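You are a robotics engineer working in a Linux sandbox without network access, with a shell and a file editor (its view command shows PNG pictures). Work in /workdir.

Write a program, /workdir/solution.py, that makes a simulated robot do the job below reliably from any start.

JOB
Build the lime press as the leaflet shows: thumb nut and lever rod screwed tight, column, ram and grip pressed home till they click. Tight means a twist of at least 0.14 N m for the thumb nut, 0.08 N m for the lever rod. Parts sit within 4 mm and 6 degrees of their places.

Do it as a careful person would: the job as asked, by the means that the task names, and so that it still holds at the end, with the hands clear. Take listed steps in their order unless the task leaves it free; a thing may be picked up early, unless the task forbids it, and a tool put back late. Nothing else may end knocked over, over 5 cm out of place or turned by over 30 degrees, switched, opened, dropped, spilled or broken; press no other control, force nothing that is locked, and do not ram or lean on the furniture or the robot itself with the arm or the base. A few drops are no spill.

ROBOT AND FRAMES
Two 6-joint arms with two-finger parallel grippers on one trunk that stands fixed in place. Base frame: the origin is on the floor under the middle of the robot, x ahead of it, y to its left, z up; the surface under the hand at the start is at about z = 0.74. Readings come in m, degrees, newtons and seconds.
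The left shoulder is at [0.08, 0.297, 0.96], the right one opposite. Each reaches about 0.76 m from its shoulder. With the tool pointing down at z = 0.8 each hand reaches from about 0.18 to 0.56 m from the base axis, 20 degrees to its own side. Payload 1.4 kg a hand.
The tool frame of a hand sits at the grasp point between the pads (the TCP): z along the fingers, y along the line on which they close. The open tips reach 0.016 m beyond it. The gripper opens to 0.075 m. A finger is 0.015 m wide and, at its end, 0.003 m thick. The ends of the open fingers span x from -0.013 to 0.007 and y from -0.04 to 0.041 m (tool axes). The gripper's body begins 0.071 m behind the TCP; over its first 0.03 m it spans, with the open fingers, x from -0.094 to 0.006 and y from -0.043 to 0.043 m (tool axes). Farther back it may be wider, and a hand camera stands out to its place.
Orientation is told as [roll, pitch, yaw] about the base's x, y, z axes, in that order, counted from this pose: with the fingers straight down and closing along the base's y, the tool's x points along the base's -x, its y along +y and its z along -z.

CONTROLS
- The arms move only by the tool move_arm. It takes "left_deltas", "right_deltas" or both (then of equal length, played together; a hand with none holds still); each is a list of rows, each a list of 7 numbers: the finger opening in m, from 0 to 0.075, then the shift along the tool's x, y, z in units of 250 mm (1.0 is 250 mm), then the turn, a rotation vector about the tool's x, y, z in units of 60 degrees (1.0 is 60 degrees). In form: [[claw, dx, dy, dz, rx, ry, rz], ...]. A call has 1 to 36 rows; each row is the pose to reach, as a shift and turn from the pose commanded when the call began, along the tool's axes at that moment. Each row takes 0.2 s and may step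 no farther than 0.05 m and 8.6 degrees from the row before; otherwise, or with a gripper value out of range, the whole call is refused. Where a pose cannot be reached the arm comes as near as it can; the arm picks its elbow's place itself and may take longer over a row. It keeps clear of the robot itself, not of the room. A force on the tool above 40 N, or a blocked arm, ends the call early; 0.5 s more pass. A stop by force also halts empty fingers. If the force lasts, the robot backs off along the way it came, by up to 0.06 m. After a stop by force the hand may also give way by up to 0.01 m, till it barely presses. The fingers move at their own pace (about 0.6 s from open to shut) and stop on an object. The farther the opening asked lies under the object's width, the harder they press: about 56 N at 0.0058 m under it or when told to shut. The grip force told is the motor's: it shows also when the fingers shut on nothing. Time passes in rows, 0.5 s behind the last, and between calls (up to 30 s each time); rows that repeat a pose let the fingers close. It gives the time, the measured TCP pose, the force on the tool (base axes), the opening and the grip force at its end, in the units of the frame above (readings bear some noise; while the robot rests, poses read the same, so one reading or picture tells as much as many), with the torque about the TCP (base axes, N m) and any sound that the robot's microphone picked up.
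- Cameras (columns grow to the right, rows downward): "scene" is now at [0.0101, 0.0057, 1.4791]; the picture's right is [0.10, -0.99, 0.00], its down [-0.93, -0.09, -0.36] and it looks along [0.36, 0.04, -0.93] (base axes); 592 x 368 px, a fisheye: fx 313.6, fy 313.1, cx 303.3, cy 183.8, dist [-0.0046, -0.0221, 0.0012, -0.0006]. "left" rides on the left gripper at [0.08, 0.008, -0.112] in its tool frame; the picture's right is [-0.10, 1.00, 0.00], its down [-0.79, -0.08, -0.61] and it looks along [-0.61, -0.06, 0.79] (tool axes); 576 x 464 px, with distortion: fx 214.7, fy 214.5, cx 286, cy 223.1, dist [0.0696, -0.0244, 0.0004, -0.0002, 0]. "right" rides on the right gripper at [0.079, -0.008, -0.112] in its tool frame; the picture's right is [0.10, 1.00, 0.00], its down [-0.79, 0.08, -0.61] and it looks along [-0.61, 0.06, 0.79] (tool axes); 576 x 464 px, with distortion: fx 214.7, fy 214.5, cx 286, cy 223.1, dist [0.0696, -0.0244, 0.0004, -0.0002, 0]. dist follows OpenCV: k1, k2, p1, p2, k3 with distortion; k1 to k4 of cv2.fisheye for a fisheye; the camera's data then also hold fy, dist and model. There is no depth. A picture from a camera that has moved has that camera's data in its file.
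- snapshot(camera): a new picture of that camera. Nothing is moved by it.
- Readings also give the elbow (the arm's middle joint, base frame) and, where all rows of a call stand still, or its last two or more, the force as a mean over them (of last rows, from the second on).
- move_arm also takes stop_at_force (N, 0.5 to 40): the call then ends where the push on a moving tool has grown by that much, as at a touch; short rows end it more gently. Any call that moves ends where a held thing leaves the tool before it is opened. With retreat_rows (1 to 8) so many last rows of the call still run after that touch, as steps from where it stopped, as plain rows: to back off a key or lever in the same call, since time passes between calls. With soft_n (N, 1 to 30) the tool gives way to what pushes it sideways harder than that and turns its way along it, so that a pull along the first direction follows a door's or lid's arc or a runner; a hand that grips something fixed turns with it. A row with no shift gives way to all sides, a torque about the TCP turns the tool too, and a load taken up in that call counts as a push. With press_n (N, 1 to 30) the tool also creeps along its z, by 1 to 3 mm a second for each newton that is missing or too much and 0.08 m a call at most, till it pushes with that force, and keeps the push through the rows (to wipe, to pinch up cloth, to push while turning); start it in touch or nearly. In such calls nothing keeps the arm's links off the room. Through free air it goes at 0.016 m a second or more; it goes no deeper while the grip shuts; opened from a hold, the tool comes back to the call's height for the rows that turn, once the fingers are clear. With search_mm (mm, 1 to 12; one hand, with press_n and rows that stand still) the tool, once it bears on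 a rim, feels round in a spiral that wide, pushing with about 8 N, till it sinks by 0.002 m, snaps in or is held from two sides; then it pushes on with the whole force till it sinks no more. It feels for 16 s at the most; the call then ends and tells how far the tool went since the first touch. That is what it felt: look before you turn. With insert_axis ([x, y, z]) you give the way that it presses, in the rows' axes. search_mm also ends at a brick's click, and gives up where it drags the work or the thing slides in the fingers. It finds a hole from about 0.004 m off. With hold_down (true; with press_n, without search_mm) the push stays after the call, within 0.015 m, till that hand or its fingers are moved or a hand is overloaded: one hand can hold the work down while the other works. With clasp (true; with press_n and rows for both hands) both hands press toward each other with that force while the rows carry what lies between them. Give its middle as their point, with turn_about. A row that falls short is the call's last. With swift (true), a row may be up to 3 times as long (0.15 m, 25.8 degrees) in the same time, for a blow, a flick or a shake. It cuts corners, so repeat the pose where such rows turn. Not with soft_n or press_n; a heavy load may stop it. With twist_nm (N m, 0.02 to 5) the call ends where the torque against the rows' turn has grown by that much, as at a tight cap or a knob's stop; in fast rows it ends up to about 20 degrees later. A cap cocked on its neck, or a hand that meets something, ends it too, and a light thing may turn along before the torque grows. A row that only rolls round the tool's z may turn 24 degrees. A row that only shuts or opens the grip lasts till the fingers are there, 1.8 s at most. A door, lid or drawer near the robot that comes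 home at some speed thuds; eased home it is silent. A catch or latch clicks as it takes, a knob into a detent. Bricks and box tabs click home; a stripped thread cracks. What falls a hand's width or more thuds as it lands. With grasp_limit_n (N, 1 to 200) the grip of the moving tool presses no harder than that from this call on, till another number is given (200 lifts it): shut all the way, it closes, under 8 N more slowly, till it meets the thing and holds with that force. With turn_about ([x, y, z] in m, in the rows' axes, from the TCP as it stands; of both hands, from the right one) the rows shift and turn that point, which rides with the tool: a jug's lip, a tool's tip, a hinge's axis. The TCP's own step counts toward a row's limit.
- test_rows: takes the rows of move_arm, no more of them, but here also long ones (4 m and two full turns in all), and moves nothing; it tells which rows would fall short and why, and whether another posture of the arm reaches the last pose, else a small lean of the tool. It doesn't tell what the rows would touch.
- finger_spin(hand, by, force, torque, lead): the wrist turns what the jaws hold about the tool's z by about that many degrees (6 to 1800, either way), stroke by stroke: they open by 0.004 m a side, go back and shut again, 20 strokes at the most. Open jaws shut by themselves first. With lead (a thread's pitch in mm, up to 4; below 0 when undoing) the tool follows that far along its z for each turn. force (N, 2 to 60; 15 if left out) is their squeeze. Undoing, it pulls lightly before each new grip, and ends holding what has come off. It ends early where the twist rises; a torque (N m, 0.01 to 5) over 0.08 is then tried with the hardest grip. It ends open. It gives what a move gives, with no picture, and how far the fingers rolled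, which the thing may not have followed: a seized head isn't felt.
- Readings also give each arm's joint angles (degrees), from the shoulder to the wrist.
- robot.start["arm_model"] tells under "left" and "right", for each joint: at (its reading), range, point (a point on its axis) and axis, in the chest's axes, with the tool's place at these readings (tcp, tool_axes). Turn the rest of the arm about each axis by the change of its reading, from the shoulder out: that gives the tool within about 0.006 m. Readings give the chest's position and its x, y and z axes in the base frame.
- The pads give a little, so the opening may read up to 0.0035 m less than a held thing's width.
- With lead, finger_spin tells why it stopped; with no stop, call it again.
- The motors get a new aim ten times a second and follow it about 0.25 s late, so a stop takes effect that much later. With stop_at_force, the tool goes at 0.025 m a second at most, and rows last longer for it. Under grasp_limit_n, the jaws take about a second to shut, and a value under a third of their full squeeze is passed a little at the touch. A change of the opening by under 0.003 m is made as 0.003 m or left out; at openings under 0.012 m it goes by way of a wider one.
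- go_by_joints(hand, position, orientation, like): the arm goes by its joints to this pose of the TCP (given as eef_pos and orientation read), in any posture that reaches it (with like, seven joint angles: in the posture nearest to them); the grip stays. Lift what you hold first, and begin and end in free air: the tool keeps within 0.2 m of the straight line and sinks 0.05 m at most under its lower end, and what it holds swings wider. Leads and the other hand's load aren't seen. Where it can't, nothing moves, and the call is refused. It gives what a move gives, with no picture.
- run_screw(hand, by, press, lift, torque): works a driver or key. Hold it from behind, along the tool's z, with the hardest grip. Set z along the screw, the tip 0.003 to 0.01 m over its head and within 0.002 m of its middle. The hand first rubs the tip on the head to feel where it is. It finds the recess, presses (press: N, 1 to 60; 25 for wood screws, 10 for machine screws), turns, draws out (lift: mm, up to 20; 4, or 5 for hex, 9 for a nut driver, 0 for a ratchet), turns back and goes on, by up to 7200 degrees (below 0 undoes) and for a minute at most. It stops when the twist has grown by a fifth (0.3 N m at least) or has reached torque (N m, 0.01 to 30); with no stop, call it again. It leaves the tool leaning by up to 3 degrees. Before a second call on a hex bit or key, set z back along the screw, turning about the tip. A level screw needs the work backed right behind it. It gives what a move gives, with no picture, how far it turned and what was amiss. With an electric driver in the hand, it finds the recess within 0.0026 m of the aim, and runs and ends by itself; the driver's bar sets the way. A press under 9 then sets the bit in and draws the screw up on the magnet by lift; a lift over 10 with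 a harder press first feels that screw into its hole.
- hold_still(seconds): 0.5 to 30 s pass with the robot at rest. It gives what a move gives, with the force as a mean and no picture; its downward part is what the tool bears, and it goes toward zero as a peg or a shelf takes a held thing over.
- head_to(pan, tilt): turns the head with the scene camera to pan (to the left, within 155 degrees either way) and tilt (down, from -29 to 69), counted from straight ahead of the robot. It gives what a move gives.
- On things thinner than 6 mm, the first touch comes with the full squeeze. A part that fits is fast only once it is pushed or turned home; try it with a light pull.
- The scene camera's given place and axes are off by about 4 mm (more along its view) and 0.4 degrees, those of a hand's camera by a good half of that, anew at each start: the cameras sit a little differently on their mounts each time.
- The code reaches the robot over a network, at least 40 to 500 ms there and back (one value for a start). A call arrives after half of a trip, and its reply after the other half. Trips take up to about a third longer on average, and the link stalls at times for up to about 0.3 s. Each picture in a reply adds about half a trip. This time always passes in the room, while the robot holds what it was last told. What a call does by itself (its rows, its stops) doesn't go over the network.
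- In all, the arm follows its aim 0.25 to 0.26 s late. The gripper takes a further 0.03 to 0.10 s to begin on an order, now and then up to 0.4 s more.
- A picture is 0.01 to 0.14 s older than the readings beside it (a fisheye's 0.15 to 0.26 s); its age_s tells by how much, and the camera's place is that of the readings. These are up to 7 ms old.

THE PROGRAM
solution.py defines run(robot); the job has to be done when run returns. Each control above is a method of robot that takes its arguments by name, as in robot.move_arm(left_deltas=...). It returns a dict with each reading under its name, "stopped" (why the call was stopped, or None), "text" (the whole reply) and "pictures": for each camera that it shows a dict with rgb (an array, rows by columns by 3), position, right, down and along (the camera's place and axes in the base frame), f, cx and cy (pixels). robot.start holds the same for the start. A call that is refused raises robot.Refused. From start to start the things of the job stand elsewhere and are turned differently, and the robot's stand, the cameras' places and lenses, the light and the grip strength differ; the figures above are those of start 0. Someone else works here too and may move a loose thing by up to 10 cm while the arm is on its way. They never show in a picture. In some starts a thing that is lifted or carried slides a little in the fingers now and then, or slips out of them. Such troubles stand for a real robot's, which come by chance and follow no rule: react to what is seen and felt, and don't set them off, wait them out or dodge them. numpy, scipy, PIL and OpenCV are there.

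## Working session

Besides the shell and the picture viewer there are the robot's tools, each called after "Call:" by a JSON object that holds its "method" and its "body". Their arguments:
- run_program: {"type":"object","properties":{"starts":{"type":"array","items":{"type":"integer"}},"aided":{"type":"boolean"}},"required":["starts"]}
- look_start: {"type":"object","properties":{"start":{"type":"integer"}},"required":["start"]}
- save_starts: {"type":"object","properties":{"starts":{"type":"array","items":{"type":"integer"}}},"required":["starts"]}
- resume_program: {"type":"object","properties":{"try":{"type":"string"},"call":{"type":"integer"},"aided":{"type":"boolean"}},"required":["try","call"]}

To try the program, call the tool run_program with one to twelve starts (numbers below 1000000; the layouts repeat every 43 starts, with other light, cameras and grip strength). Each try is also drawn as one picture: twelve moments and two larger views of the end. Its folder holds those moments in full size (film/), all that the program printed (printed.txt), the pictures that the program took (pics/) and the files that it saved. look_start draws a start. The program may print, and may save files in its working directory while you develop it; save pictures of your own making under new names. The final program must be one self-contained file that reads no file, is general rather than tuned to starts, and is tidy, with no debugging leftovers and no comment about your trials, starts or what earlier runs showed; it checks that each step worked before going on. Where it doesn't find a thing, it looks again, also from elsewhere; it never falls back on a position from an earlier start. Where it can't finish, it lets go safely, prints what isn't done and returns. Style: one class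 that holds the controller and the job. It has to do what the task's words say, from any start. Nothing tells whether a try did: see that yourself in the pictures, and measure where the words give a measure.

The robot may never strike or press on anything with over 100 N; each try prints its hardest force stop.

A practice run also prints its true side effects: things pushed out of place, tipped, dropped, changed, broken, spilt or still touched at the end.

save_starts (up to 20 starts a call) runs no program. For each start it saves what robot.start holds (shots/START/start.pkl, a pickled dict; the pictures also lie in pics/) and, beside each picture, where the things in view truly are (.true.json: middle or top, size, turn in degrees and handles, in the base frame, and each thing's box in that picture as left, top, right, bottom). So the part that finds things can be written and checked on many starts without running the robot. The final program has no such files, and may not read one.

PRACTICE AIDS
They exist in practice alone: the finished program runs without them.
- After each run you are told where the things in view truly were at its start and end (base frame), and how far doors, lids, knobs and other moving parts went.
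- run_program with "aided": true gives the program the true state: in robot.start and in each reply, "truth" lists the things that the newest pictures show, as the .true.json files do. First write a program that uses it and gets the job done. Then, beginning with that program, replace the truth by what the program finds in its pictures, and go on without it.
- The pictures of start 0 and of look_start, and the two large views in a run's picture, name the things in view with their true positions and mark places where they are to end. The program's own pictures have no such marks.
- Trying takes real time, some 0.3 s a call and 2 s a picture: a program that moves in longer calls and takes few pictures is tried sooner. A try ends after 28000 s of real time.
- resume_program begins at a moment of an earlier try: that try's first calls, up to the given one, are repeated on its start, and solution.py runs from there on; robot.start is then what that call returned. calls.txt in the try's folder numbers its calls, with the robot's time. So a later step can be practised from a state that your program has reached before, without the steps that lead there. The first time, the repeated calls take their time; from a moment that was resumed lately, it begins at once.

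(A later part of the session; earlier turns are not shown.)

```bash
cd /workdir; grep -v "swing" runs/026_start0/log.txt | cut -c1-230 | head -150
```

```text
survey {'holder': '[0.3 -0.5 0.0]', 'ring arm': '[0.6 0.0 -0.0]', 'gear head': '[-0.6 1.1 -0.0]', 'sleeve': '[-2.3 2.4 -0.0]', 'grip': '[-0.2 -0.8 -0.4]', 'cup': '[-0.5 -0.5 -0.0]', 'strainer': '[0.1 0.9 0.5]', 'dome': '[0.0 -2.3 
== state survey 45 t 149.3
--- column  right (0, 25, 0) score 6.0 stop None cpu 0.1 t 149.3
   part 47 column error [0.3 -0.7 0.0] -> [0.4 -0.7 -0.0] holder~0.47 co51/294
   load 58  est [-2.0 2.6 37.2 0.4 0.0 0.7] true [-2.0 2.0 37.0] yaw 1 tilt 0 P66/266 co58/280 P52/252 co56/200
   probe 69 [-2.0 -1.0 25.4 0.1 0.4 0.0] F [-0.3, 0.5, -0.2] w 0.0177
   press 3.5 70 [-3.4 -0.9 16.1 -0.1 1.1 -0.2] F [0.2, 0.4, -0.8] w 0.0177
== state columnin 70 t 203.6
   lowered 71 [-3.0 -0.3 2.4 -0.1 0.6 0.0] F [2.1, 0.8, 0.5] w 0.0177 [-1.0 0.0 2.0] yaw 0 tilt 0
   press 9 74 [-4.3 -1.4 0.0 -0.3 0.9 0.1] F [-0.5, 0.1, 8.1] w 0.0175
   press 14 75 [-5.1 -1.3 -0.8 -0.3 1.1 0.2] F [-0.9, -1.4, 13.2] w 0.0175
   >> 76 ['heard: snap']
   press 19 76 [-5.8 -1.0 -2.7 -0.3 1.3 0.2] F [-1.3, 0.2, 18.2] w 0.0175
   press 0 77 [-2.5 0.4 0.4 -0.1 0.7 0.2] F [-4.4, -3.1, -2.3] w 0.0175
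   seated column True [0.1 -0.1 -1.6 0.1 -0.2 -0.2] true [0.0 0.0 -0.0] yaw 0 tilt 0 P63/243 co61/302 P53/470 co63/211
== state column 81 t 218.2
--- cup  right (0, 35, 0) score 5.7 stop None cpu 0.3 t 218.2
   part 85 cup error [-0.5 -0.5 -0.0] -> [0.3 -0.1 -0.0] cup~0.52
   load 98  est [0.1 0.5 15.8 -0.2 -0.3 0.2] true [1.0 1.0 15.0] yaw 141 tilt 0 P64/412 cu64/115 P50/332 cu51/124
   probe 100 [-1.3 -1.0 2.2 0.0 0.2 -0.0] F [0.2, 0.7, -0.8] w 0.0517
   stir 101 [-2.2 -0.3 0.6 -0.3 0.7 0.3] F [-1.2, -1.3, 1.2] w 0.0517
   load 103 touch est [-1.9 -0.4 1.0 -0.3 0.8 0.5] true [0.0 0.0 0.0] yaw 141 tilt 1 P65/381 cu70/75 P49/277 cu49/71
== state cupin 103 t 279.2
   lowered 103 [-1.9 -0.4 1.0 -0.3 0.8 0.5] F [-1.2, -1.3, 1.2] w 0.0517 [0.0 0.0 0.0] yaw 141 tilt 1
   seated cup True [-2.1 -0.3 0.9 0.3 -0.0 0.5] true [-1.0 0.0 0.0] yaw 141 tilt 0 P65/272 cu67/128 P50/278 cu48/128
== state cup 108 t 285.1
--- ring arm  left (0, 45, 270) score 3.5 stop None cpu 0.1 t 285.1
   part 112 ring arm error [0.6 0.0 -0.0] -> [0.1 1.5 -0.0] ring arm~0.55
   HOLD 122 ring arm slid [0.0 0.0 0.0 0.0 0.0 0.0] error [0.1 0.1 5.0] 0 ri50/347 ri50/348 ri50/347 ri50/347 ri23/359
   HOLD 126 ring arm slid [0.0 0.0 0.0 0.0 0.0 0.0] error [-0.3 0.0 5.1] 0 ri50/347 ri50/348 ri50/347 ri50/347 ri29/356
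   load 126  est [-0.4 -1.3 116.2 -0.0 0.2 -0.3] true [1.0 -1.0 116.0] yaw 0 tilt 0 P46/326 ri50/347 P66/128 ri61/317
   probe 138 [0.8 -1.7 99.6 -0.4 -0.1 -0.1] F [-8.1, 4.2, -3.3] w 0.0316
   press 3.5 139 [-0.9 0.9 91.0 0.6 0.8 -0.1] F [0.5, -2.2, 1.1] w 0.0316
== state ring armin 139 t 357.0
   lowered 142 [-0.7 0.8 -0.5 0.4 0.2 -0.3] F [0.9, -0.1, 2.6] w 0.0316 [0.0 0.0 0.0] yaw 0 tilt 0
   seated ring arm True [0.0 -0.5 0.6 0.2 -1.0 -0.6] true [0.0 0.0 -1.0] yaw 0 tilt 1 P46/288 ri56/366 P70/58 ri63/118
== state ring arm 147 t 367.6
--- funnel  right (0, 25, 0) score 4.6 stop None cpu 0.3 t 367.6
   part 151 funnel error [0.7 -0.5 -0.0] -> [-0.1 0.0 -0.3] holder~0.44 fu47/166
   load 165  est [0.0 1.6 38.0 0.9 -1.0 -0.4] true [1.0 2.0 38.0] yaw 74 tilt 2 P59/432 fu54/144 ri59/199 P45/344 fu44/194 ri50/380
   probe 172 [-0.9 -3.3 4.9 -0.6 -1.4 -0.5] F [-0.1, -1.0, 0.9] w 0.0571
   stir 173 [-1.1 -3.8 1.8 -0.5 -0.5 -0.6] F [-0.1, -1.9, -0.7] w 0.0571
   load 175 touch est [-1.1 -3.6 0.9 -0.3 -0.2 -0.7] true [0.0 -3.0 1.0] yaw 74 tilt 0 P66/395 fu59/106 ri56/227 P46/344 fu40/132 ri46/276
== state funnelin 175 t 428.6
   lowered 175 [-1.1 -3.6 0.9 -0.3 -0.2 -0.7] F [-0.1, -1.9, -0.7] w 0.0571 [0.0 -3.0 1.0] yaw 74 tilt 0
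   seated funnel True [0.6 -2.0 -1.1 -1.6 -1.8 -0.7] true [0.0 -1.0 0.0] yaw 72 tilt 1 P51/371 fu54/137 P43/491 fu53/157
== state funnel 180 t 434.4
--- strainer  left (0, 25, 0) score 4.9 stop None cpu 0.3 t 434.4
   part 184 strainer error [0.1 0.9 0.5] -> [-1.3 2.3 0.5] strainer~0.40 strainer~0.40 strainer~0.30
   load 197  est [-2.1 -2.3 17.6 -1.4 -0.9 -0.8] true [-2.0 -2.0 18.2] yaw 75 tilt 3 P43/304 st46/140 fu57/100 P54/482 st45/152 fu61/145
   probe 201 [-2.6 0.2 2.8 -0.9 -1.3 -1.1] F [-2.3, 2.1, -0.7] w 0.0572
   stir 202 [-1.5 0.7 0.3 -0.8 -1.1 -0.7] F [1.2, -1.7, 0.0] w 0.0572
   load 204 touch est [-1.4 0.0 -0.5 -0.6 -1.2 -0.7] true [-2.0 1.0 0.2] yaw 75 tilt 3 P46/315 st42/113 fu48/89 P55/495 st50/93 fu51/71
== state strainerin 204 t 494.9
   lowered 204 [-1.4 0.0 -0.5 -0.6 -1.2 -0.7] F [1.2, -1.7, 0.0] w 0.0572 [-2.0 1.0 0.2] yaw 75 tilt 3
   seated strainer True [-1.9 0.5 -0.9 1.8 1.6 -0.7] true [-1.0 1.0 -0.8] yaw 75 tilt 1 P45/366 st40/154 P52/358 st52/108
== state strainer 209 t 500.6
--- dome  right (0, -15, 0) score 3.7 stop None cpu 0.2 t 500.6
   part 212 dome error [0.0 -2.3 -0.0] -> [-0.9 -1.7 -0.0] dome~0.58
   load 225  est [-2.5 -2.2 32.2 1.4 1.0 -0.6] true [-2.0 -2.0 32.2] yaw 57 tilt 2 P53/344 do61/77 st63/53 P50/267 do62/62 st39/92
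   probe 229 [-2.9 -0.9 2.2 1.4 1.8 -0.7] F [-0.5, 0.1, 1.2] w 0.0179
   stir 230 [-0.1 -2.6 0.1 0.8 0.7 -0.7] F [4.7, 0.7, 2.4] w 0.0179
   load 232 touch est [0.1 -2.6 1.0 1.0 0.6 -0.6] true [1.0 -3.0 0.2] yaw 57 tilt 1 P51/347 do63/46 st53/94 P51/299 do40/15 st32/149
== state domein 232 t 565.7
   lowered 234 [-0.3 -0.3 0.4 1.5 1.3 -0.6] F [1.7, 0.3, 2.9] w 0.0179 [1.0 -1.0 0.2] yaw 57 tilt 2
   seated dome True [-0.2 -0.7 -0.4 0.7 -0.7 -0.7] true [0.0 -1.0 -0.8] yaw 58 tilt 1 P52/409 do66/78 P47/383 do48/87
== state dome 239 t 574.3
--- sleeve  left (0, -15, 0) score 3.5 stop [279.4 126.1 740.0 -0.0 -0.0 53.2] cpu 1.1 t 574.3
   part 243 sleeve error [-2.3 2.4 -0.0] -> [-1.8 2.0 -0.0] sleeve~0.46 sleeve~0.47 sleeve~0.45
--- sleeve  right (0, 35, 0) score 5.0 stop None cpu 0.1 t 615.3
   part 259 sleeve error [-2.2 2.2 0.0] -> [-0.9 2.2 -0.0] sleeve~0.50 sleeve~0.45 sleeve~0.54
   load 275  est [-0.6 -0.9 93.6 -0.3 -0.0 -0.4] true [0.0 -1.0 94.0] yaw 0 tilt 1 P56/344 sl58/80 P43/414 sl82/38
   probe 280 [-1.0 -0.9 66.7 -0.3 -0.0 -0.2] F [0.7, 0.5, 1.6] w 0.0254
   press 3.5 281 [-1.5 -1.1 62.3 -0.5 0.3 -0.2] F [0.3, 0.2, 2.4] w 0.0254
== state sleevein 281 t 676.4
   lowered 285 [-0.9 -0.7 -0.4 -0.0 -0.0 -0.2] F [-0.7, 0.9, 4.9] w 0.0254 [0.0 0.0 0.0] yaw 0 tilt 1
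   seated sleeve True [-0.5 -0.9 0.7 0.0 -1.1 -0.0] true [0.0 0.0 0.0] yaw 0 tilt 1 P51/376 sl72/103 P38/301 sl75/76
== state sleeve 290 t 688.0
--- gear head  left (0, 0, 0) score 4.4 stop [280.9 164.4 740.0 0.0 -0.0 70.8] cpu 2.6 t 688.0
   part 293 gear head error [-0.6 1.1 -0.0] -> [-1.6 2.8 -0.1] gear head~0.65
--- gear head  right (1, 25, 0) score 5.9 stop None cpu 0.1 t 730.2
   part 308 gear head error [-0.9 -0.9 0.0] -> [-0.1 0.1 -0.0] gear head~0.63
   load 322  est [-4.2 -2.6 53.5 1.2 0.1 -0.6] true [-4.0 -1.0 54.0] yaw -1 tilt 0 P47/424 ge59/160 P39/454 ge45/221
   probe 329 [-0.7 -1.1 21.2 -0.0 0.7 -0.2] F [-2.1, -1.9, -2.9] w 0.0277
== state gear headin 329 t 785.4
   lowered 330 [-1.2 -0.6 -0.5 -0.0 -0.0 -0.1] F [0.0, -1.0, 1.3] w 0.0277 [-0.0 1.0 1.0] yaw 0 tilt 1
   seated gear head True [-0.5 -0.9 -0.1 0.7 -1.7 0.0] true [-0.0 0.0 -1.0] yaw 0 tilt 2 P45/299 ge65/332 P40/338 ge52/291
== state gear head 335 t 791.5
--- nut  right (0, 25, 0) score 4.5 stop None cpu 0.3 t 791.5
   part 338 nut error [0.8 0.1 -0.3] -> [-0.5 0.5 -0.3] nut~0.51
   load 351  est [-1.6 -0.3 23.6 0.1 0.2 -0.2] true [-1.0 1.0 23.3] yaw 39 tilt 0 P57/269 nu64/58 P42/308 nu54/40
   probe 353 [-0.7 -1.6 7.6 -0.6 0.1 -0.4] F [0.6, -1.7, -0.5] w 0.0255
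   stir 354 [-0.8 -1.9 7.7 -0.1 -0.3 -0.2] F [1.6, 1.2, 1.1] w 0.0254
   load 356 touch est [-1.2 -1.4 8.2 -0.2 0.2 -0.1] true [0.0 0.0 8.3] yaw 38 tilt 0 P53/273 nu57/59 P41/301 nu45/41
== state nutin 356 t 845.1
   lowered 358 [-1.0 -1.2 8.1 -0.0 -0.1 -0.1] F [3.9, 1.6, 4.1] w 0.0254 [0.0 0.0 8.3] yaw 38 tilt 0
   seated nut True [-1.1 -1.4 0.3 -1.8 1.0 -11.4] true [0.0 0.0 0.3] yaw 42 tilt 0 P55/442 nu56/102 P41/285 nu43/101
== state nut 565 t 1247.4
--- ram  right (0, 35, 0) score 5.2 stop None cpu 0.2 t 1247.4
   part 568 ram error [-0.3 -0.7 -0.0] -> [-0.6 -0.5 -0.1] holder~0.54 ra62/106
   load 581  est [-3.5 -2.1 63.8 0.8 -2.2 -0.1] true [-4.0 -2.0 64.5] yaw 90 tilt 2 P47/409 ra70/94 ge59/312 P38/276 ra45/85 ge43/277
   probe 588 [-1.2 0.2 50.3 0.8 -1.2 -0.2] F [-1.5, -1.4, 1.1] w 0.017
   press 3.5 589 [-4.0 -1.9 41.0 -0.2 0.1 -0.1] F [0.0, -0.9, 0.3] w 0.017
== state ramin 589 t 1301.3
   lowered 591 [-2.9 -2.0 1.5 0.3 -0.9 -0.2] F [3.8, 2.7, 1.5] w 0.0169 [-1.0 -1.0 1.5] yaw 90 tilt 3
   press 9 594 [-3.8 -2.8 -4.2 -0.1 -0.5 -0.1] F [0.2, -0.7, 8.5] w 0.0168
   >> 595 ['heard: snap']
   press 14 595 [-5.0 -3.2 -6.1 -0.3 -0.0 -0.1] F [-0.3, 0.3, 15.0] w 0.0168
   press 0 596 [-2.5 -1.9 -3.4 0.0 -0.6 -0.2] F [-2.2, -1.0, 0.5] w 0.0168
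   seated ram True [-0.9 -0.6 -3.0 0.2 -0.8 -0.2] true [0.0 0.0 -2.5] yaw 90 tilt 1 P46/414 ra61/75 P37/404 ra36/81
== state ram 600 t 1315.2
--- rod  right (0, 25, 0) score 4.6 stop None cpu 0.2 t 1315.2
   part 603 rod error [-0.9 -0.8 -0.1] -> [-0.9 -0.8 -0.4] holder~0.46 ro39/110
   HOLD 609 rod slid [-0.1 0.2 0.1 -0.9 -7.4 0.4] error [0.5 -1.2 0.6] 1 ro46/73 ro53/65 ro53/65 ro38/90 ro29/114
   load 616  est [-4.5 -6.5 33.9 -0.2 -1.6 -0.6] true [-4.0 -3.0 30.0] yaw 88 tilt 7 P46/344 ro58/65 ge60/276 P35/372 ro29/47 ge43/301
   probe 627 [0.7 0.6 21.8 0.7 -2.0 0.4] F [-0.8, -0.4, 0.5] w 0.0151
   press 3.5 628 [0.4 0.5 13.5 0.3 -1.3 0.4] F [-1.5, 0.2, 0.6] w 0.0151
== state rodin 628 t 1376.5
   lowered 630 [0.8 -0.0 10.3 0.9 -1.8 0.0] F [2.8, 1.3, 7.9] w 0.0151 [1.0 3.0 8.0] yaw 89 tilt 5
   seated rod False [0.9 0.0 5.4 1.7 -3.0 -2.1] true [-1.0 0.0 5.0] yaw 70 tilt 1 P48/432 ro54/110 P39/334 ro46/100
== state rod 724 t 1538.2
--- grip  right (1, 55, 0) score 4.2 stop None cpu 0.5 t 1538.2
   part 729 grip error [-0.2 -0.8 -0.4] -> [-1.1 -1.8 -0.4] grip~0.82 grip~0.52
   HOLD 736 grip slid [0.0 0.8 -0.9 -0.8 -7.0 0.4] error [-0.9 -0.3 1.5] 82 gr48/46 gr58/51 gr56/51 gr57/51
   load 743  est [-3.9 -3.7 56.9 1.6 -2.6 -2.3] true [-4.0 -5.0 57.0] yaw -75 tilt 3 P52/341 gr61/52 ro39/110 P40/350 gr80/53 ro35/117
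   probe 753 [-3.6 -3.8 45.1 1.2 -3.3 -2.4] F [-1.9, -1.3, 0.6] w 0.0233
   press 3.5 754 [-4.2 -3.4 43.1 1.2 -3.0 -2.2] F [-2.2, 0.0, 0.8] w 0.0233
   stir 755 [-4.0 -2.1 36.6 1.6 -2.4 -2.3] F [3.0, 1.1, -1.0] w 0.0233
== state gripin 755 t 1616.5
   lowered 758 [-2.7 -1.5 16.8 1.9 -3.3 -2.2] F [-2.6, -1.2, 8.0] w 0.0233 [-3.0 -2.0 10.1] yaw -75 tilt 2
   press 9 761 [-3.4 -1.7 2.7 0.7 -1.6 -2.2] F [-1.2, -1.7, 7.6] w 0.0233
   press 14 762 [-5.2 -2.4 0.6 0.4 -1.0 -2.2] F [0.1, -0.3, 13.4] w 0.0233
   >> 763 ['heard: snap']
   press 19 763 [-6.5 -3.2 -6.3 0.1 0.0 -2.4] F [-0.4, 0.7, 15.0] w 0.0233
   press 0 764 [-2.3 -0.7 3.9 1.5 -1.6 -2.6] F [-2.6, -1.4, 0.0] w 0.0233
   seated grip True [-2.4 -1.8 4.5 1.3 -1.8 -2.6] true [-2.0 -1.0 5.0] yaw -75 tilt 2 P49/355 gr81/82 P40/398 gr71/75
== state grip 768 t 1633.8
END 1648.9 {'column': '[0.0 0.0 -0.0] yaw 0 tilt 0', 'cup': '[-1.0 0.0 0.0] yaw 141 tilt 0', 'ring arm': '[0.0 0.0 -1.0] yaw 0 tilt 1', 'funnel': '[1.0 0.0 0.0] yaw 74 tilt 1', 'strainer': '[0.0 -1.0 -0.8] yaw 75 tilt 1', 'dome': 
```

View /workdir/runs/026_start0/film.png

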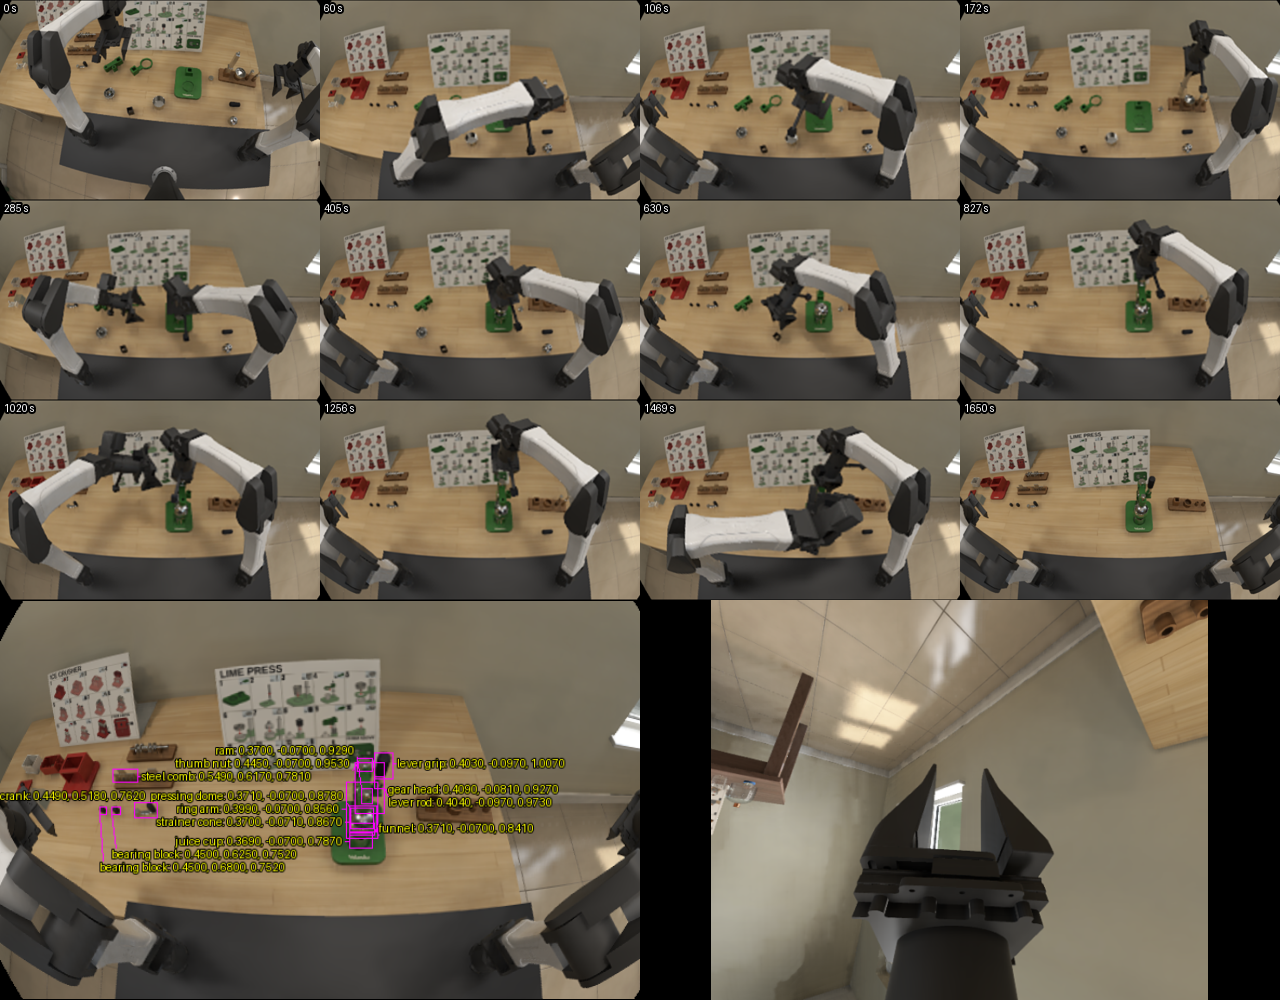

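```bash
cd /workdir && grep "swing" runs/026_start0/log.txt | cut -c1-140; echo; grep -A100 "state rodin" runs/026_start1/log.txt | cut -c1-150
```

```text
   swing -35 h 8.2 [-0.8 -0.1 7.8 -0.1 -0.4 -34.7] M 0.03 w 0.0254 [0.0 0.0 8.3] yaw 3 tilt 0
   swing -35 h 7.9 [-0.1 -0.6 4.4 0.1 -0.2 -34.7] M 0.02 w 0.027 [0.0 0.0 7.3] yaw -56 tilt 0
   swing -35 h 7.7 [-0.5 -0.5 4.2 0.1 -0.0 -34.7] M 0.02 w 0.027 [0.0 0.0 7.3] yaw 244 tilt 0
   swing -35 h 7.5 [-0.2 -0.3 5.7 0.2 -0.3 -34.7] M 0.03 w 0.0256 [0.0 0.0 7.3] yaw 184 tilt 0
   swing -35 h 7.2 [-0.3 -0.3 3.3 -0.2 -0.2 -35.0] M 0.06 w 0.027 [0.0 0.0 7.3] yaw 125 tilt 0
   swing -35 h 7.0 [-0.4 -0.5 3.3 0.1 -0.0 -34.7] M -0.00 w 0.0272 [0.0 0.0 7.3] yaw 65 tilt 0
   swing -35 h 6.8 [-0.0 -0.5 3.3 0.3 -0.6 -34.7] M -0.00 w 0.0256 [0.0 0.0 6.3] yaw 3 tilt 0
   swing -35 h 6.6 [-0.8 -0.2 3.0 0.1 0.1 -34.9] M 0.03 w 0.027 [0.0 0.0 6.3] yaw -56 tilt 0
   swing -35 h 6.3 [-0.4 -0.2 3.3 -0.1 -0.1 -34.9] M -0.03 w 0.0272 [0.0 0.0 6.3] yaw 244 tilt 0
   swing -35 h 6.1 [0.5 -0.5 5.3 0.0 -0.5 -34.8] M -0.03 w 0.0256 [0.0 0.0 6.3] yaw 184 tilt 0
   swing -35 h 5.9 [-0.3 -0.2 2.5 0.2 -0.3 -35.1] M 0.00 w 0.0269 [0.0 0.0 6.3] yaw 125 tilt 0
   swing -35 h 5.6 [-0.6 -0.3 2.1 0.2 0.1 -34.6] M 0.02 w 0.0272 [0.0 0.0 5.3] yaw 65 tilt 0
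   swing -35 h 5.4 [-1.4 0.0 2.1 0.2 0.2 -35.0] M 0.05 w 0.0257 [0.0 0.0 5.3] yaw 4 tilt 0
   swing -35 h 5.2 [-0.5 -0.3 1.3 0.0 0.0 -35.0] M -0.00 w 0.027 [0.0 0.0 5.3] yaw -55 tilt 0
   swing -35 h 5.0 [-0.5 -0.2 3.3 0.3 -0.3 -34.5] M 0.02 w 0.0273 [0.0 0.0 5.3] yaw 246 tilt 0
   swing -35 h 4.7 [-1.0 -0.2 1.1 0.2 -0.0 -34.9] M 0.03 w 0.0257 [0.0 0.0 5.3] yaw 185 tilt 0
   swing -35 h 4.5 [-1.5 -0.2 0.4 -0.1 0.2 -34.8] M -0.01 w 0.0268 [0.0 0.0 4.3] yaw 127 tilt 0
   swing -35 h 4.3 [-0.8 -0.4 1.3 -0.1 -0.1 -34.8] M 0.03 w 0.0273 [0.0 0.0 4.3] yaw 68 tilt 0
   swing -35 h 4.0 [-0.3 -0.2 2.7 0.4 -0.6 -34.7] M 0.02 w 0.026 [0.0 0.0 4.3] yaw 7 tilt 0
   swing -35 h 3.8 [-2.7 0.4 0.2 -0.0 0.2 -34.8] M 0.00 w 0.0256 [0.0 0.0 4.3] yaw -44 tilt 0
   swing -35 h 3.6 [-0.7 -0.3 0.9 0.2 -0.5 -34.9] M -0.01 w 0.027 [0.0 0.0 4.3] yaw 258 tilt 0
   swing -35 h 3.3 [-0.2 -0.6 0.2 -0.1 -0.6 -34.9] M -0.00 w 0.027 [0.0 0.0 3.3] yaw 198 tilt 0
   swing -35 h 3.1 [-1.0 -0.4 -0.0 0.2 -0.2 -34.7] M -0.00 w 0.0256 [0.0 0.0 3.3] yaw 138 tilt 0
   swing -35 h 2.9 [-0.5 -0.7 0.5 0.2 -0.4 -34.9] M 0.05 w 0.027 [0.0 0.0 3.3] yaw 79 tilt 0
   swing -35 h 2.7 [-0.5 -0.4 -0.1 0.4 -0.2 -34.7] M -0.00 w 0.0272 [0.0 0.0 3.3] yaw 20 tilt 0
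   swing -35 h 2.4 [-1.1 -0.3 -0.2 0.2 -0.2 -35.0] M 0.03 w 0.0257 [0.0 0.0 2.3] yaw -41 tilt 0
   swing -35 h 2.2 [-1.1 -0.3 -0.2 0.2 -0.1 -34.8] M -0.01 w 0.0267 [0.0 0.0 2.3] yaw 262 tilt 0
   swing -35 h 2.0 [0.4 -0.6 -0.0 0.3 -0.5 -34.5] M 0.02 w 0.0272 [0.0 0.0 2.3] yaw 203 tilt 0
   swing -35 h 1.7 [-0.4 -0.2 -0.2 0.4 -0.4 -34.3] M -0.03 w 0.026 [0.0 0.0 2.3] yaw 143 tilt 0
   swing -35 h 1.5 [-1.6 -0.2 -0.2 0.1 -0.1 -34.2] M 0.03 w 0.0256 [0.0 0.0 2.3] yaw 92 tilt 0
   swing -35 h 1.3 [0.0 -0.4 -0.3 0.3 -0.5 -34.8] M 0.02 w 0.027 [0.0 0.0 1.3] yaw 33 tilt 0
   swing -35 h 1.0 [0.3 -0.6 0.2 0.4 -0.4 -34.8] M 0.00 w 0.027 [0.0 0.0 1.3] yaw -26 tilt 0
   swing -35 h 0.8 [-0.8 -0.3 -0.2 0.2 -0.2 -34.5] M 0.03 w 0.0256 [0.0 0.0 1.3] yaw -86 tilt 0
   swing -35 h 0.6 [-2.5 0.0 -0.1 0.1 0.2 -34.6] M -0.01 w 0.0267 [0.0 0.0 1.3] yaw 219 tilt 0
   swing -35 h 0.4 [0.6 -1.0 0.1 0.4 -0.7 -34.8] M 0.06 w 0.0272 [0.0 0.0 1.3] yaw 159 tilt 0
   swing -35 h 0.1 [-0.6 -0.2 -0.2 0.4 -0.3 -34.7] M -0.00 w 0.026 [0.0 0.0 0.3] yaw 97 tilt 0
   swing -35 h 0.0 [0.6 -0.8 -0.1 0.2 -0.8 -33.8] M 0.15 w 0.0256 [0.0 0.0 0.3] yaw 48 tilt 0
   swing -7 h 0.0 [0.2 -0.6 0.2 0.4 -0.7 -6.2] M 0.20 w 0.0268 [0.0 0.0 0.3] yaw 47 tilt 0
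   swing -9 h 0.0 [0.6 -0.5 0.1 0.2 -0.5 -7.8] M 0.23 w 0.0268 [0.0 0.0 0.3] yaw 46 tilt 0
   swing -11 h 0.0 [0.5 -0.5 0.1 0.2 -0.4 -9.7] M 0.23 w 0.0268 [0.0 0.0 0.3] yaw 44 tilt 0
   swing -13 h 0.0 [0.2 -0.7 -0.1 0.3 -0.5 -11.4] M 0.29 w 0.0268 [0.0 0.0 0.3] yaw 42 tilt 0
   swing -20 h 8.2 [0.7 0.2 11.1 1.5 -1.9 -20.2] M 0.03 w 0.0151 [2.0 2.0 8.0] yaw 69 tilt 4
   swing -20 h 8.0 [-1.1 -1.8 5.5 0.7 -1.2 -19.7] M -0.03 w 0.0152 [-1.0 -1.0 8.0] yaw 6 tilt 1
   swing -20 h 7.7 [-0.3 -1.0 6.0 0.7 -1.5 -20.1] M -0.06 w 0.0153 [-1.0 0.0 7.0] yaw -59 tilt 1
   swing -20 h 7.5 [-0.4 -0.5 5.9 0.9 -1.5 -20.0] M 0.00 w 0.0152 [-1.0 -1.0 7.0] yaw 236 tilt 1
   swing -20 h 7.2 [0.3 -0.5 5.5 0.8 -1.6 -19.7] M 0.05 w 0.0153 [-1.0 -1.0 7.0] yaw 171 tilt 1
   swing -20 h 7.0 [-0.8 -1.6 5.4 0.7 -1.3 -19.9] M 0.03 w 0.0153 [-1.0 -1.0 7.0] yaw 106 tilt 1
   swing -20 h 6.7 [-1.0 -1.6 4.4 0.7 -1.2 -19.9] M 0.05 w 0.0152 [-1.0 -1.0 6.0] yaw 42 tilt 1
   swing -20 h 6.5 [-1.2 -1.7 4.6 0.7 -1.2 -19.9] M -0.01 w 0.0153 [-1.0 -1.0 6.0] yaw -22 tilt 1
   swing -20 h 6.2 [-1.0 -1.4 4.8 0.9 -1.4 -19.9] M 0.03 w 0.0152 [-1.0 -1.0 6.0] yaw -87 tilt 1
   swing -20 h 6.0 [0.5 -0.3 4.7 0.9 -1.6 -20.0] M -0.01 w 0.0153 [-1.0 -1.0 5.0] yaw 208 tilt 2
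   swing -20 h 5.7 [0.2 -0.5 3.3 1.0 -1.4 -19.7] M 0.02 w 0.0153 [-1.0 -1.0 5.0] yaw 143 tilt 1
   swing -20 h 5.5 [0.2 0.0 4.3 1.0 -1.5 -19.2] M 0.10 w 0.0152 [-1.0 0.0 5.0] yaw 80 tilt 1
   swing 8 h 5.5 [-0.7 -0.9 4.2 0.7 -1.4 8.7] M 0.10 w 0.015 [-2.0 0.0 5.0] yaw 79 tilt 1
   swing 6 h 5.5 [-0.9 -0.8 4.1 0.7 -1.5 6.8] M 0.15 w 0.015 [-2.0 0.0 5.0] yaw 77 tilt 1
   swing 4 h 5.5 [-0.7 -0.7 4.1 0.7 -1.3 4.8] M 0.15 w 0.015 [-1.0 0.0 5.0] yaw 75 tilt 1
   swing 2 h 5.5 [-0.8 -0.8 4.2 0.6 -1.4 2.9] M 0.09 w 0.015 [-2.0 0.0 5.0] yaw 73 tilt 1
   swing 0 h 5.5 [-0.9 -0.5 4.1 0.6 -1.3 1.1] M 0.15 w 0.015 [-1.0 0.0 5.0] yaw 71 tilt 1
   swing -2 h 5.5 [-0.8 -0.7 4.0 0.7 -1.6 -1.0] M 0.12 w 0.015 [-2.0 0.0 5.0] yaw 70 tilt 1
   swing -4 h 5.5 [-0.8 -0.3 4.1 0.8 -1.5 -2.1] M 0.26 w 0.015 [-2.0 1.0 5.0] yaw 69 tilt 1

== state rodin 467 t 1011.1
   lowered 470 [1.2 -1.0 9.7 0.3 -1.8 0.5] F [-0.7, 0.8, 6.9] w 0.0154 [-2.0 -0.0 8.0] yaw -1 tilt 2
   swing -50 h 8.1 [3.6 -1.4 10.5 1.3 -2.0 -49.3] M 0.00 w 0.0154 [-2.0 -1.0 7.0] yaw -50 tilt 2
   swing -50 h 7.7 [7.2 -1.9 6.5 1.5 -2.3 -50.0] M -0.04 w 0.0152 [-2.0 -1.0 7.0] yaw 209 tilt 2
   swing -50 h 7.3 [7.0 -1.7 7.0 1.7 -2.0 -49.7] M 0.03 w 0.0152 [-2.0 -1.0 6.0] yaw 110 tilt 2
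   swing -50 h 7.0 [7.1 -1.6 3.1 1.2 -1.9 -49.6] M -0.00 w 0.015 [-2.0 -1.0 6.0] yaw 10 tilt 2
   swing -50 h 6.6 [5.9 -1.4 4.8 1.5 -1.9 -49.3] M 0.07 w 0.0152 [-2.0 -1.0 6.0] yaw -89 tilt 2
   swing -50 h 6.2 [6.4 -1.7 0.3 1.1 -1.8 -49.9] M 0.07 w 0.0152 [-2.0 -1.0 5.0] yaw 170 tilt 2
   swing -50 h 5.8 [7.9 -1.7 4.2 1.4 -2.2 -49.9] M 0.02 w 0.0152 [-2.0 -1.0 5.0] yaw 71 tilt 2
   swing -50 h 5.4 [5.5 -0.9 6.1 0.9 -2.3 -48.9] M 0.14 w 0.0152 [-1.0 -0.0 5.0] yaw -2 tilt 1
   swing -22 h 5.4 [1.5 -0.2 4.8 0.5 -1.6 -20.7] M 0.18 w 0.015 [-2.0 1.0 5.0] yaw -2 tilt 1
   seated rod False [2.6 -0.6 5.2 0.6 -2.7 -20.7] true [-1.0 -0.0 5.0] yaw 0 tilt 2 P39/355 ro46/110 P44/352 ro48/101
== state rod 529 t 1118.2
--- grip  left (0, -120, 0) score 2.7 stop [267.6 315.3 750.8 -48.1 78.5 49.5] cpu 17.7 t 1118.2
   part 534 grip error [0.8 -2.6 -0.4] -> [-0.7 -0.8 -0.4] grip~0.82 grip~0.52
--- grip  left (1, 55, 0) score 4.2 stop None cpu 0.4 t 1199.9
   part 558 grip error [1.6 1.1 -0.4] -> [-1.0 0.1 -0.4] grip~0.82 grip~0.48
   load 574  est [-1.0 -4.9 57.7 -0.7 -3.2 -21.1] true [-4.0 -5.0 58.1] yaw -72 tilt 3 P45/257 gr52/47 ro51/112 P48/316 gr83/57 ro42/96
   probe 577 [-0.5 0.0 43.3 0.9 -2.6 -20.8] F [-2.0, 1.0, 0.2] w 0.023
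   press 3.5 578 [-1.5 -0.4 36.2 1.3 -1.6 -21.0] F [1.3, -2.2, 1.5] w 0.0237
== state gripin 578 t 1247.5
   lowered 579 [0.1 -0.7 13.9 0.0 -2.9 -20.6] F [2.0, -3.8, 2.2] w 0.0237 [-3.0 -1.0 14.1] yaw -72 tilt 3
   press 9 582 [-1.7 -2.2 3.4 0.2 -1.4 -21.2] F [1.3, -0.7, 6.9] w 0.0237
   >> 583 ['heard: snap']
   press 14 583 [-2.8 -0.7 0.3 0.6 -0.9 -21.3] F [1.1, -0.3, 16.0] w 0.0237
   press 0 584 [-0.1 -1.6 3.9 0.3 -1.9 -20.9] F [-0.5, -0.4, 1.0] w 0.0237
   seated grip True [-0.1 0.1 4.4 0.3 -1.2 -20.9] true [-2.0 -1.0 5.0] yaw -72 tilt 2 P45/295 gr64/84 P49/340 gr75/77
== state grip 588 t 1258.2
END 1271.7 {'column': '[0.0 0.0 -0.0] yaw 0 tilt 0', 'cup': '[-1.0 0.0 0.0] yaw 19 tilt 0', 'ring arm': '[0.0 0.0 -1.0] yaw 0 tilt 1', 'funnel': '[0.0
```

```bash
cd /workdir && for k in 0 1 3; do tail -1 runs/026_start$k/log.txt | tr -d "'" | cut -c1-900; done; echo; grep -A200 "state gear head " runs/026_start2/log.txt | cut -c1-170 | awk 'NR<10 || NR>22' | head -50
```

```text
END 1648.9 {column: [0.0 0.0 -0.0] yaw 0 tilt 0, cup: [-1.0 0.0 0.0] yaw 141 tilt 0, ring arm: [0.0 0.0 -1.0] yaw 0 tilt 1, funnel: [1.0 0.0 0.0] yaw 74 tilt 1, strainer: [0.0 -1.0 -0.8] yaw 75 tilt 1, dome: [1.0 0.0 -0.8] yaw 58 tilt 1, sleeve: [0.0 0.0 0.0] yaw 0 tilt 2, gear head: [-0.0 0.0 -1.0] yaw 0 tilt 2, nut: [0.0 0.0 0.3] yaw 42 tilt 0, ram: [0.0 0.0 -2.5] yaw 90 tilt 1, rod: [-1.0 -1.0 5.0] yaw 70 tilt 2, grip: [-2.0 -1.0 5.0] yaw -75 tilt 2}
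END 1271.7 {column: [0.0 0.0 -0.0] yaw 0 tilt 0, cup: [-1.0 0.0 0.0] yaw 19 tilt 0, ring arm: [0.0 0.0 -1.0] yaw 0 tilt 1, funnel: [0.0 1.0 0.0] yaw 50 tilt 1, strainer: [-1.0 1.0 -0.8] yaw -26 tilt 1, dome: [1.0 1.0 -0.8] yaw 67 tilt 1, sleeve: [0.0 0.0 0.0] yaw 270 tilt 2, gear head: [-0.0 -0.0 -1.0] yaw 0 tilt 2, nut: [0.0 0.0 0.3] yaw -37 tilt 0, ram: [0.0 1.0 -2.5] yaw 75 tilt 1, rod: [-1.0 -0.0 5.0] yaw 0 tilt 2, grip: [-2.0 -1.0 5.0] yaw -72 tilt 2}
END 1591.2 {column: [0.0 0.0 -0.0] yaw 0 tilt 0, cup: [-1.0 0.0 0.0] yaw 236 tilt 0, ring arm: [0.0 0.0 -1.0] yaw 0 tilt 1, funnel: [0.0 1.0 0.0] yaw 58 tilt 1, strainer: [-1.0 1.0 -0.8] yaw -1 tilt 1, dome: [1.0 1.0 -0.8] yaw -87 tilt 1, sleeve: [0.0 0.0 0.0] yaw 180 tilt 2, gear head: [-0.0 -0.0 -1.0] yaw 0 tilt 2, nut: [0.0 0.0 0.3] yaw 53 tilt 0, ram: [0.0 1.0 -2.5] yaw 12 tilt 1, rod: [-2.0 -0.0 5.0] yaw -15 tilt 2, grip: [-2.0 -1.0 5.0] yaw -78 tilt 2}

== state gear head 312 t 622.0
--- nut  right (0, 35, 0) score 4.5 stop None cpu 0.3 t 622.0
   part 315 nut error [-0.0 0.2 -0.3] -> [-0.3 0.2 -0.3] nut~0.48
   load 327  est [1.4 -1.4 22.4 0.5 -0.2 0.3] true [1.0 0.0 22.3] yaw -32 tilt 1 P56/345 nu57/68 P48/403 nu53/35
   probe 336 [-1.1 -1.7 10.9 -0.3 0.2 -0.6] F [-0.5, -0.3, 0.6] w 0.0265
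   stir 337 [-1.4 -1.6 8.0 0.1 0.4 0.2] F [-0.6, -1.3, 0.2] w 0.0254
   load 339 touch est [-0.9 -1.4 8.2 0.2 0.7 0.3] true [0.0 0.0 8.3] yaw -21 tilt 0 P54/346 nu58/64 P47/394 nu33/38
== state nutin 339 t 676.1
   lowered 339 [-0.9 -1.4 8.2 0.2 0.7 0.3] F [-0.6, -1.3, 0.2] w 0.0254 [0.0 0.0 8.3] yaw -21 tilt 0
   swing -40 h 1.2 [-1.5 0.2 0.5 0.4 0.8 -39.1] M 0.02 w 0.0256 [0.0 0.0 2.3] yaw -18 tilt 0
   swing -40 h 0.6 [-1.7 0.7 -0.0 0.3 0.8 -39.8] M 0.07 w 0.0256 [0.0 0.0 1.3] yaw 208 tilt 0
   swing -40 h 0.1 [-1.7 0.2 -0.1 0.5 0.8 -39.6] M 0.03 w 0.0256 [0.0 0.0 1.3] yaw 73 tilt 0
   swing -40 h 0.0 [2.9 -3.2 0.4 0.1 -0.3 -40.3] M 0.08 w 0.0256 [0.0 0.0 0.3] yaw -20 tilt 0
   >> 434 ['stopped in row 16 (right hand): the held thing left the tool; the commanded pose is now the measured one']
!!! trouble 435 the right arm fell short: stopped in row 16 (right hand): the held thing left the tool; the commanded pose is now the measured one
== state trouble 435 t 917.3
   search nut 437 {'name': 'thumb nut', 'centre': [0.495, -0.07, 0.953], 'size': [0.028, 0.028, 0.018], 'yaw': -110.0, 'tilt': 0, 'foot_top_z': [0.944, 0.962], 'n': 437}
== state search 437 t 919.5
!!! trouble 464 the nut is nowhere to be seen
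== state trouble 464 t 1010.4
   search nut 464 {'name': 'thumb nut', 'centre': [0.495, -0.07, 0.953], 'size': [0.028, 0.028, 0.018], 'yaw': -110.0, 'tilt': 0, 'foot_top_z': [0.944, 0.962], 'n': 464}
== state search 464 t 1010.4
   found [45.3 -163.1 -199.5] tilt 90 {'name': 'thumb nut', 'centre': [0.495, -0.07, 0.953], 'size': [0.028, 0.028, 0.018], 'yaw': -110.0, 'tilt': 0, 'foot_top_z': [0.944
!!! trouble 482 neither hand can bring the nut to its place
== state trouble 482 t 1063.8
!!! trouble 482 neither hand can bring the nut to its place
== state trouble 482 t 1063.8
!!! trouble 482 neither hand can bring the nut to its place
== state trouble 482 t 1063.8
!!! trouble 482 neither hand can bring the nut to its place
== state trouble 482 t 1063.8
Traceback (most recent call last):
  File "solution.py", line 1967, in run
    try: s.build()
         ~~~~~~~^^
  File "solution.py", line 1837, in build
    self.persist(self.install, name)
    ~~~~~~~~~~~~^^^^^^^^^^^^^^^^^^^^
  File "solution.py", line 1815, in persist
    return step(*arguments)
  File "solution.py", line 1960, in install
    super().install(name); s.save(name)
    ~~~~~~~~~~~~~~~^^^^^^
  File "solution.py", line 1825, in install
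    arm = next((arm for arm in self.arms.values() if arm.held), None) or self.fetch(name)
                                                                         ~~~~~~~~~~^^^^^^
  File "solution.py", line 1552, in fetch
    plan = self.plan(name, early)
  File "solution.py", line 1932, in plan
    t = time.process_time(); p = super().plan(name, early)
```

```bash
cd /workdir && grep -A30 "state funnel " runs/026_start8/log.txt | cut -c1-200 | head -14; echo; grep -A30 "state strainer " runs/026_start5/log.txt | cut -c1-250 | head -24; echo;  grep -A45 "state funnel " runs/026_start3/log.txt | cut -c1-200
```

```text
== state funnel 207 t 454.8
--- strainer  left (0, 25, 0) score 5.0 stop None cpu 0.2 t 454.8
   part 211 strainer error [-1.0 1.9 0.5] -> [-0.5 2.0 0.5] strainer~0.41 strainer~0.45
   load 228  est [1.6 -1.8 16.2 0.7 1.1 1.7] true [1.0 -2.0 16.2] yaw 32 tilt 0 P46/311 st47/136 fu53/101 P53/498 st46/147 fu60/122
   probe 236 [-1.0 -0.6 1.4 -0.2 0.5 1.9] F [0.9, -2.1, 0.6] w 0.0556
   stir 237 [-1.3 -0.5 0.8 -0.2 0.4 1.5] F [3.6, -3.5, 1.9] w 0.0556
   load 239 touch est [-0.5 -0.3 -0.1 -0.2 0.1 1.4] true [-1.0 0.0 1.2] yaw 32 tilt 1 P47/320 st54/107 fu63/89 P52/334 st46/110 fu51/74
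== state strainerin 239 t 517.1
   lowered 239 [-0.5 -0.3 -0.1 -0.2 0.1 1.4] F [3.6, -3.5, 1.9] w 0.0556 [-1.0 0.0 1.2] yaw 32 tilt 1
   seated strainer False [-1.6 0.5 -0.4 5.4 -0.3 1.4] true [-1.0 -1.0 -0.8] yaw 31 tilt 1 P46/367 st43/145 P52/349 st39/103
!!! trouble 244 the strainer does not sit in its place
== state trouble 244 t 522.1
--- strainer  left (0, 25, 0) score 4.0 stop None cpu 0.3 t 522.1
   part 247 strainer error [-0.7 0.3 0.3] -> [121.1 57.2 -114.5] strainer~0.29 strainer~0.31

== state strainer 255 t 543.3
--- dome  right (0, 25, 0) score 5.6 stop None cpu 0.2 t 543.3
   part 259 dome error [0.5 -3.8 0.0] -> [0.6 1.0 -0.0] dome~0.43
!!! trouble 269 the fingers missed the dome
== state trouble 269 t 573.7
--- dome  right (0, 25, 0) score 5.6 stop None cpu 0.2 t 573.7
   part 271 dome error [53.6 83.0 -0.0] -> [311.6 232.3 -0.0] dome~0.08 dome~0.29
!!! trouble 271 neither hand can bring the dome to its place
== state trouble 271 t 580.8
!!! trouble 271 neither hand can bring the dome to its place
== state trouble 271 t 580.8
!!! trouble 271 neither hand can bring the dome to its place
== state trouble 271 t 580.8
!!! trouble 271 neither hand can bring the dome to its place
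== state trouble 271 t 580.8
!!! trouble 271 neither hand can bring the dome to its place
== state trouble 271 t 580.8
Traceback (most recent call last):
  File "solution.py", line 1967, in run
    try: s.build()
         ~~~~~~~^^
  File "solution.py", line 1837, in build
    self.persist(self.install, name)
    ~~~~~~~~~~~~^^^^^^^^^^^^^^^^^^^^

== state funnel 188 t 444.2
--- strainer  left (0, 25, 0) score 4.9 stop None cpu 0.3 t 444.2
   part 192 strainer error [-0.8 1.3 0.5] -> [0.2 3.1 0.5] strainer~0.46
   load 204  est [-2.5 0.0 12.9 -0.7 -0.4 -0.8] true [-2.0 0.0 13.2] yaw -1 tilt 2 P55/297 st45/137 fu53/96 P56/496 st48/153 fu64/125
   probe 209 [-1.2 1.5 -0.4 -0.6 -1.6 -0.4] F [-3.2, 2.4, 0.0] w 0.0556
   stir 210 [-1.6 0.5 -0.5 -0.5 -1.5 -0.6] F [4.5, -1.6, 3.5] w 0.0556
   load 212 touch est [-0.6 0.9 -1.0 -0.4 -1.8 -0.6] true [-1.0 1.0 0.2] yaw -1 tilt 3 P53/302 st41/110 fu46/89 P59/494 st47/136 fu56/100
== state strainerin 212 t 497.2
   lowered 212 [-0.6 0.9 -1.0 -0.4 -1.8 -0.6] F [4.5, -1.6, 3.5] w 0.0556 [-1.0 1.0 0.2] yaw -1 tilt 3
   seated strainer False [-3.0 2.1 -0.0 4.8 1.0 -0.5] true [-1.0 0.0 -0.8] yaw -1 tilt 1 P49/374 st38/167 P58/360 st38/109
!!! trouble 217 the strainer does not sit in its place
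== state trouble 217 t 502.1
--- strainer  left (0, 25, 0) score 3.9 stop None cpu 0.3 t 502.1
   part 220 strainer error [-1.8 1.0 0.7] -> [-1.4 -0.4 0.7] strainer~0.33 strainer~0.27
   HOLD 234 strainer slid [-0.6 1.1 2.6 2.5 1.6 -1.4] error [0.4 0.7 -1.4] 7 st36/138 st45/139 st44/140 st25/170
   load 234  est [-0.7 0.5 13.2 -4.4 -1.3 -0.3] true [-1.0 1.0 14.2] yaw -1 tilt 7 P48/319 st48/140 fu25/56 P59/487 st31/152 fu27/153
   probe 244 [0.2 -0.1 8.0 -0.4 -2.2 -0.3] F [-2.6, 2.4, 2.5] w 0.0556
   stir 245 [-2.4 0.6 0.4 -0.2 -1.5 -0.4] F [3.1, -3.7, 0.2] w 0.0556
   load 247 touch est [-1.7 0.9 -0.2 -0.3 -2.2 -0.4] true [-2.0 0.0 1.2] yaw -1 tilt 4 P49/322 st40/111 fu53/88 P59/493 st49/105 fu62/106
== state strainerin 247 t 554.0
   lowered 247 [-1.7 0.9 -0.2 -0.3 -2.2 -0.4] F [3.1, -3.7, 0.2] w 0.0556 [-2.0 0.0 1.2] yaw -1 tilt 4
   seated strainer True [-0.7 0.2 -2.2 -2.3 -0.2 -0.5] true [-2.0 0.0 -0.8] yaw -1 tilt 1 P46/383 st41/145 P59/369 st37/169
== state strainer 252 t 558.8
--- dome  left (0, 25, 0) score 5.5 stop None cpu 0.3 t 558.8
   part 257 dome error [-0.1 -0.9 -0.0] -> [-0.8 -2.0 -0.0] dome~0.46
   load 278  est [-1.3 1.2 28.9 -3.2 -0.0 -0.6] true [-1.0 2.0 29.2] yaw -70 tilt 3 P45/461 do55/99 st44/105 P58/441 do66/70 st40/156
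   probe 282 [-2.4 -0.6 1.0 -1.9 0.3 -0.5] F [0.2, 0.0, 0.9] w 0.0179
   stir 283 [-2.5 2.4 -1.5 -1.4 0.0 -0.6] F [2.9, -2.4, -0.3] w 0.0179
   load 285 touch est [-2.9 2.4 -0.7 -1.3 -0.0 -0.5] true [-3.0 2.0 -0.8] yaw -70 tilt 1 P45/488 do49/56 st53/81 P58/431 do56/21 st47/109
== state domein 285 t 622.8
   lowered 285 [-2.9 2.4 -0.7 -1.3 -0.0 -0.5] F [2.9, -2.4, -0.3] w 0.0179 [-3.0 2.0 -0.8] yaw -70 tilt 1
   seated dome False [-3.0 1.9 -1.5 -0.9 -0.8 -0.5] true [-3.0 2.0 -0.8] yaw -70 tilt 1 P45/342 do51/83 P57/339 do53/85
!!! trouble 290 the dome does not sit in its place
== state trouble 290 t 627.3
--- dome  left (0, 25, 0) score 5.3 stop None cpu 0.3 t 627.3
   part 293 dome error [-0.3 0.2 -0.7] -> [0.2 0.1 -0.7] dome~0.40
   load 305  est [0.7 -0.0 29.8 -2.3 -0.6 -0.3] true [0.0 1.0 30.2] yaw -84 tilt 2 P44/469 do59/98 st46/84 P56/439 do68/73 st51/103
   probe 312 [-1.6 1.1 1.0 -1.8 -0.3 -0.7] F [0.3, -0.7, 0.4] w 0.0182
   stir 313 [-1.8 2.7 -0.6 -1.7 0.3 -0.6] F [3.3, -2.2, 1.6] w 0.0182
   load 315 touch est [-1.9 2.4 -0.3 -1.8 0.3 -0.5] true [-2.0 3.0 0.2] yaw -84 tilt 2 P45/471 do55/56 st55/85 P56/443 do47/20 st48/99
== state domein 315 t 679.3
   lowered 317 [-1.2 2.2 -1.3 -1.8 -0.1 -0.2] F [0.0, 0.8, 5.4] w 0.0182 [-1.0 3.0 -0.8] yaw -84 tilt 2
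   seated dome True [-0.5 1.8 -1.0 -1.4 -2.0 -0.2] true [-1.0 2.0 -0.8] yaw -84 tilt 1 P44/336 do57/83 P55/339 do50/85
== state dome 322 t 685.9
--- sleeve  left (0, -30, 0) score 2.8 stop [287.4 325.9 740.0 0.0 0.0 32.4] cpu 0.8 t 685.9
   part 327 sleeve error [-1.0 0.3 -0.0] -> [0.0 0.7 -0.1] sleeve~0.59 sleeve~0.57 sleeve~0.58
```

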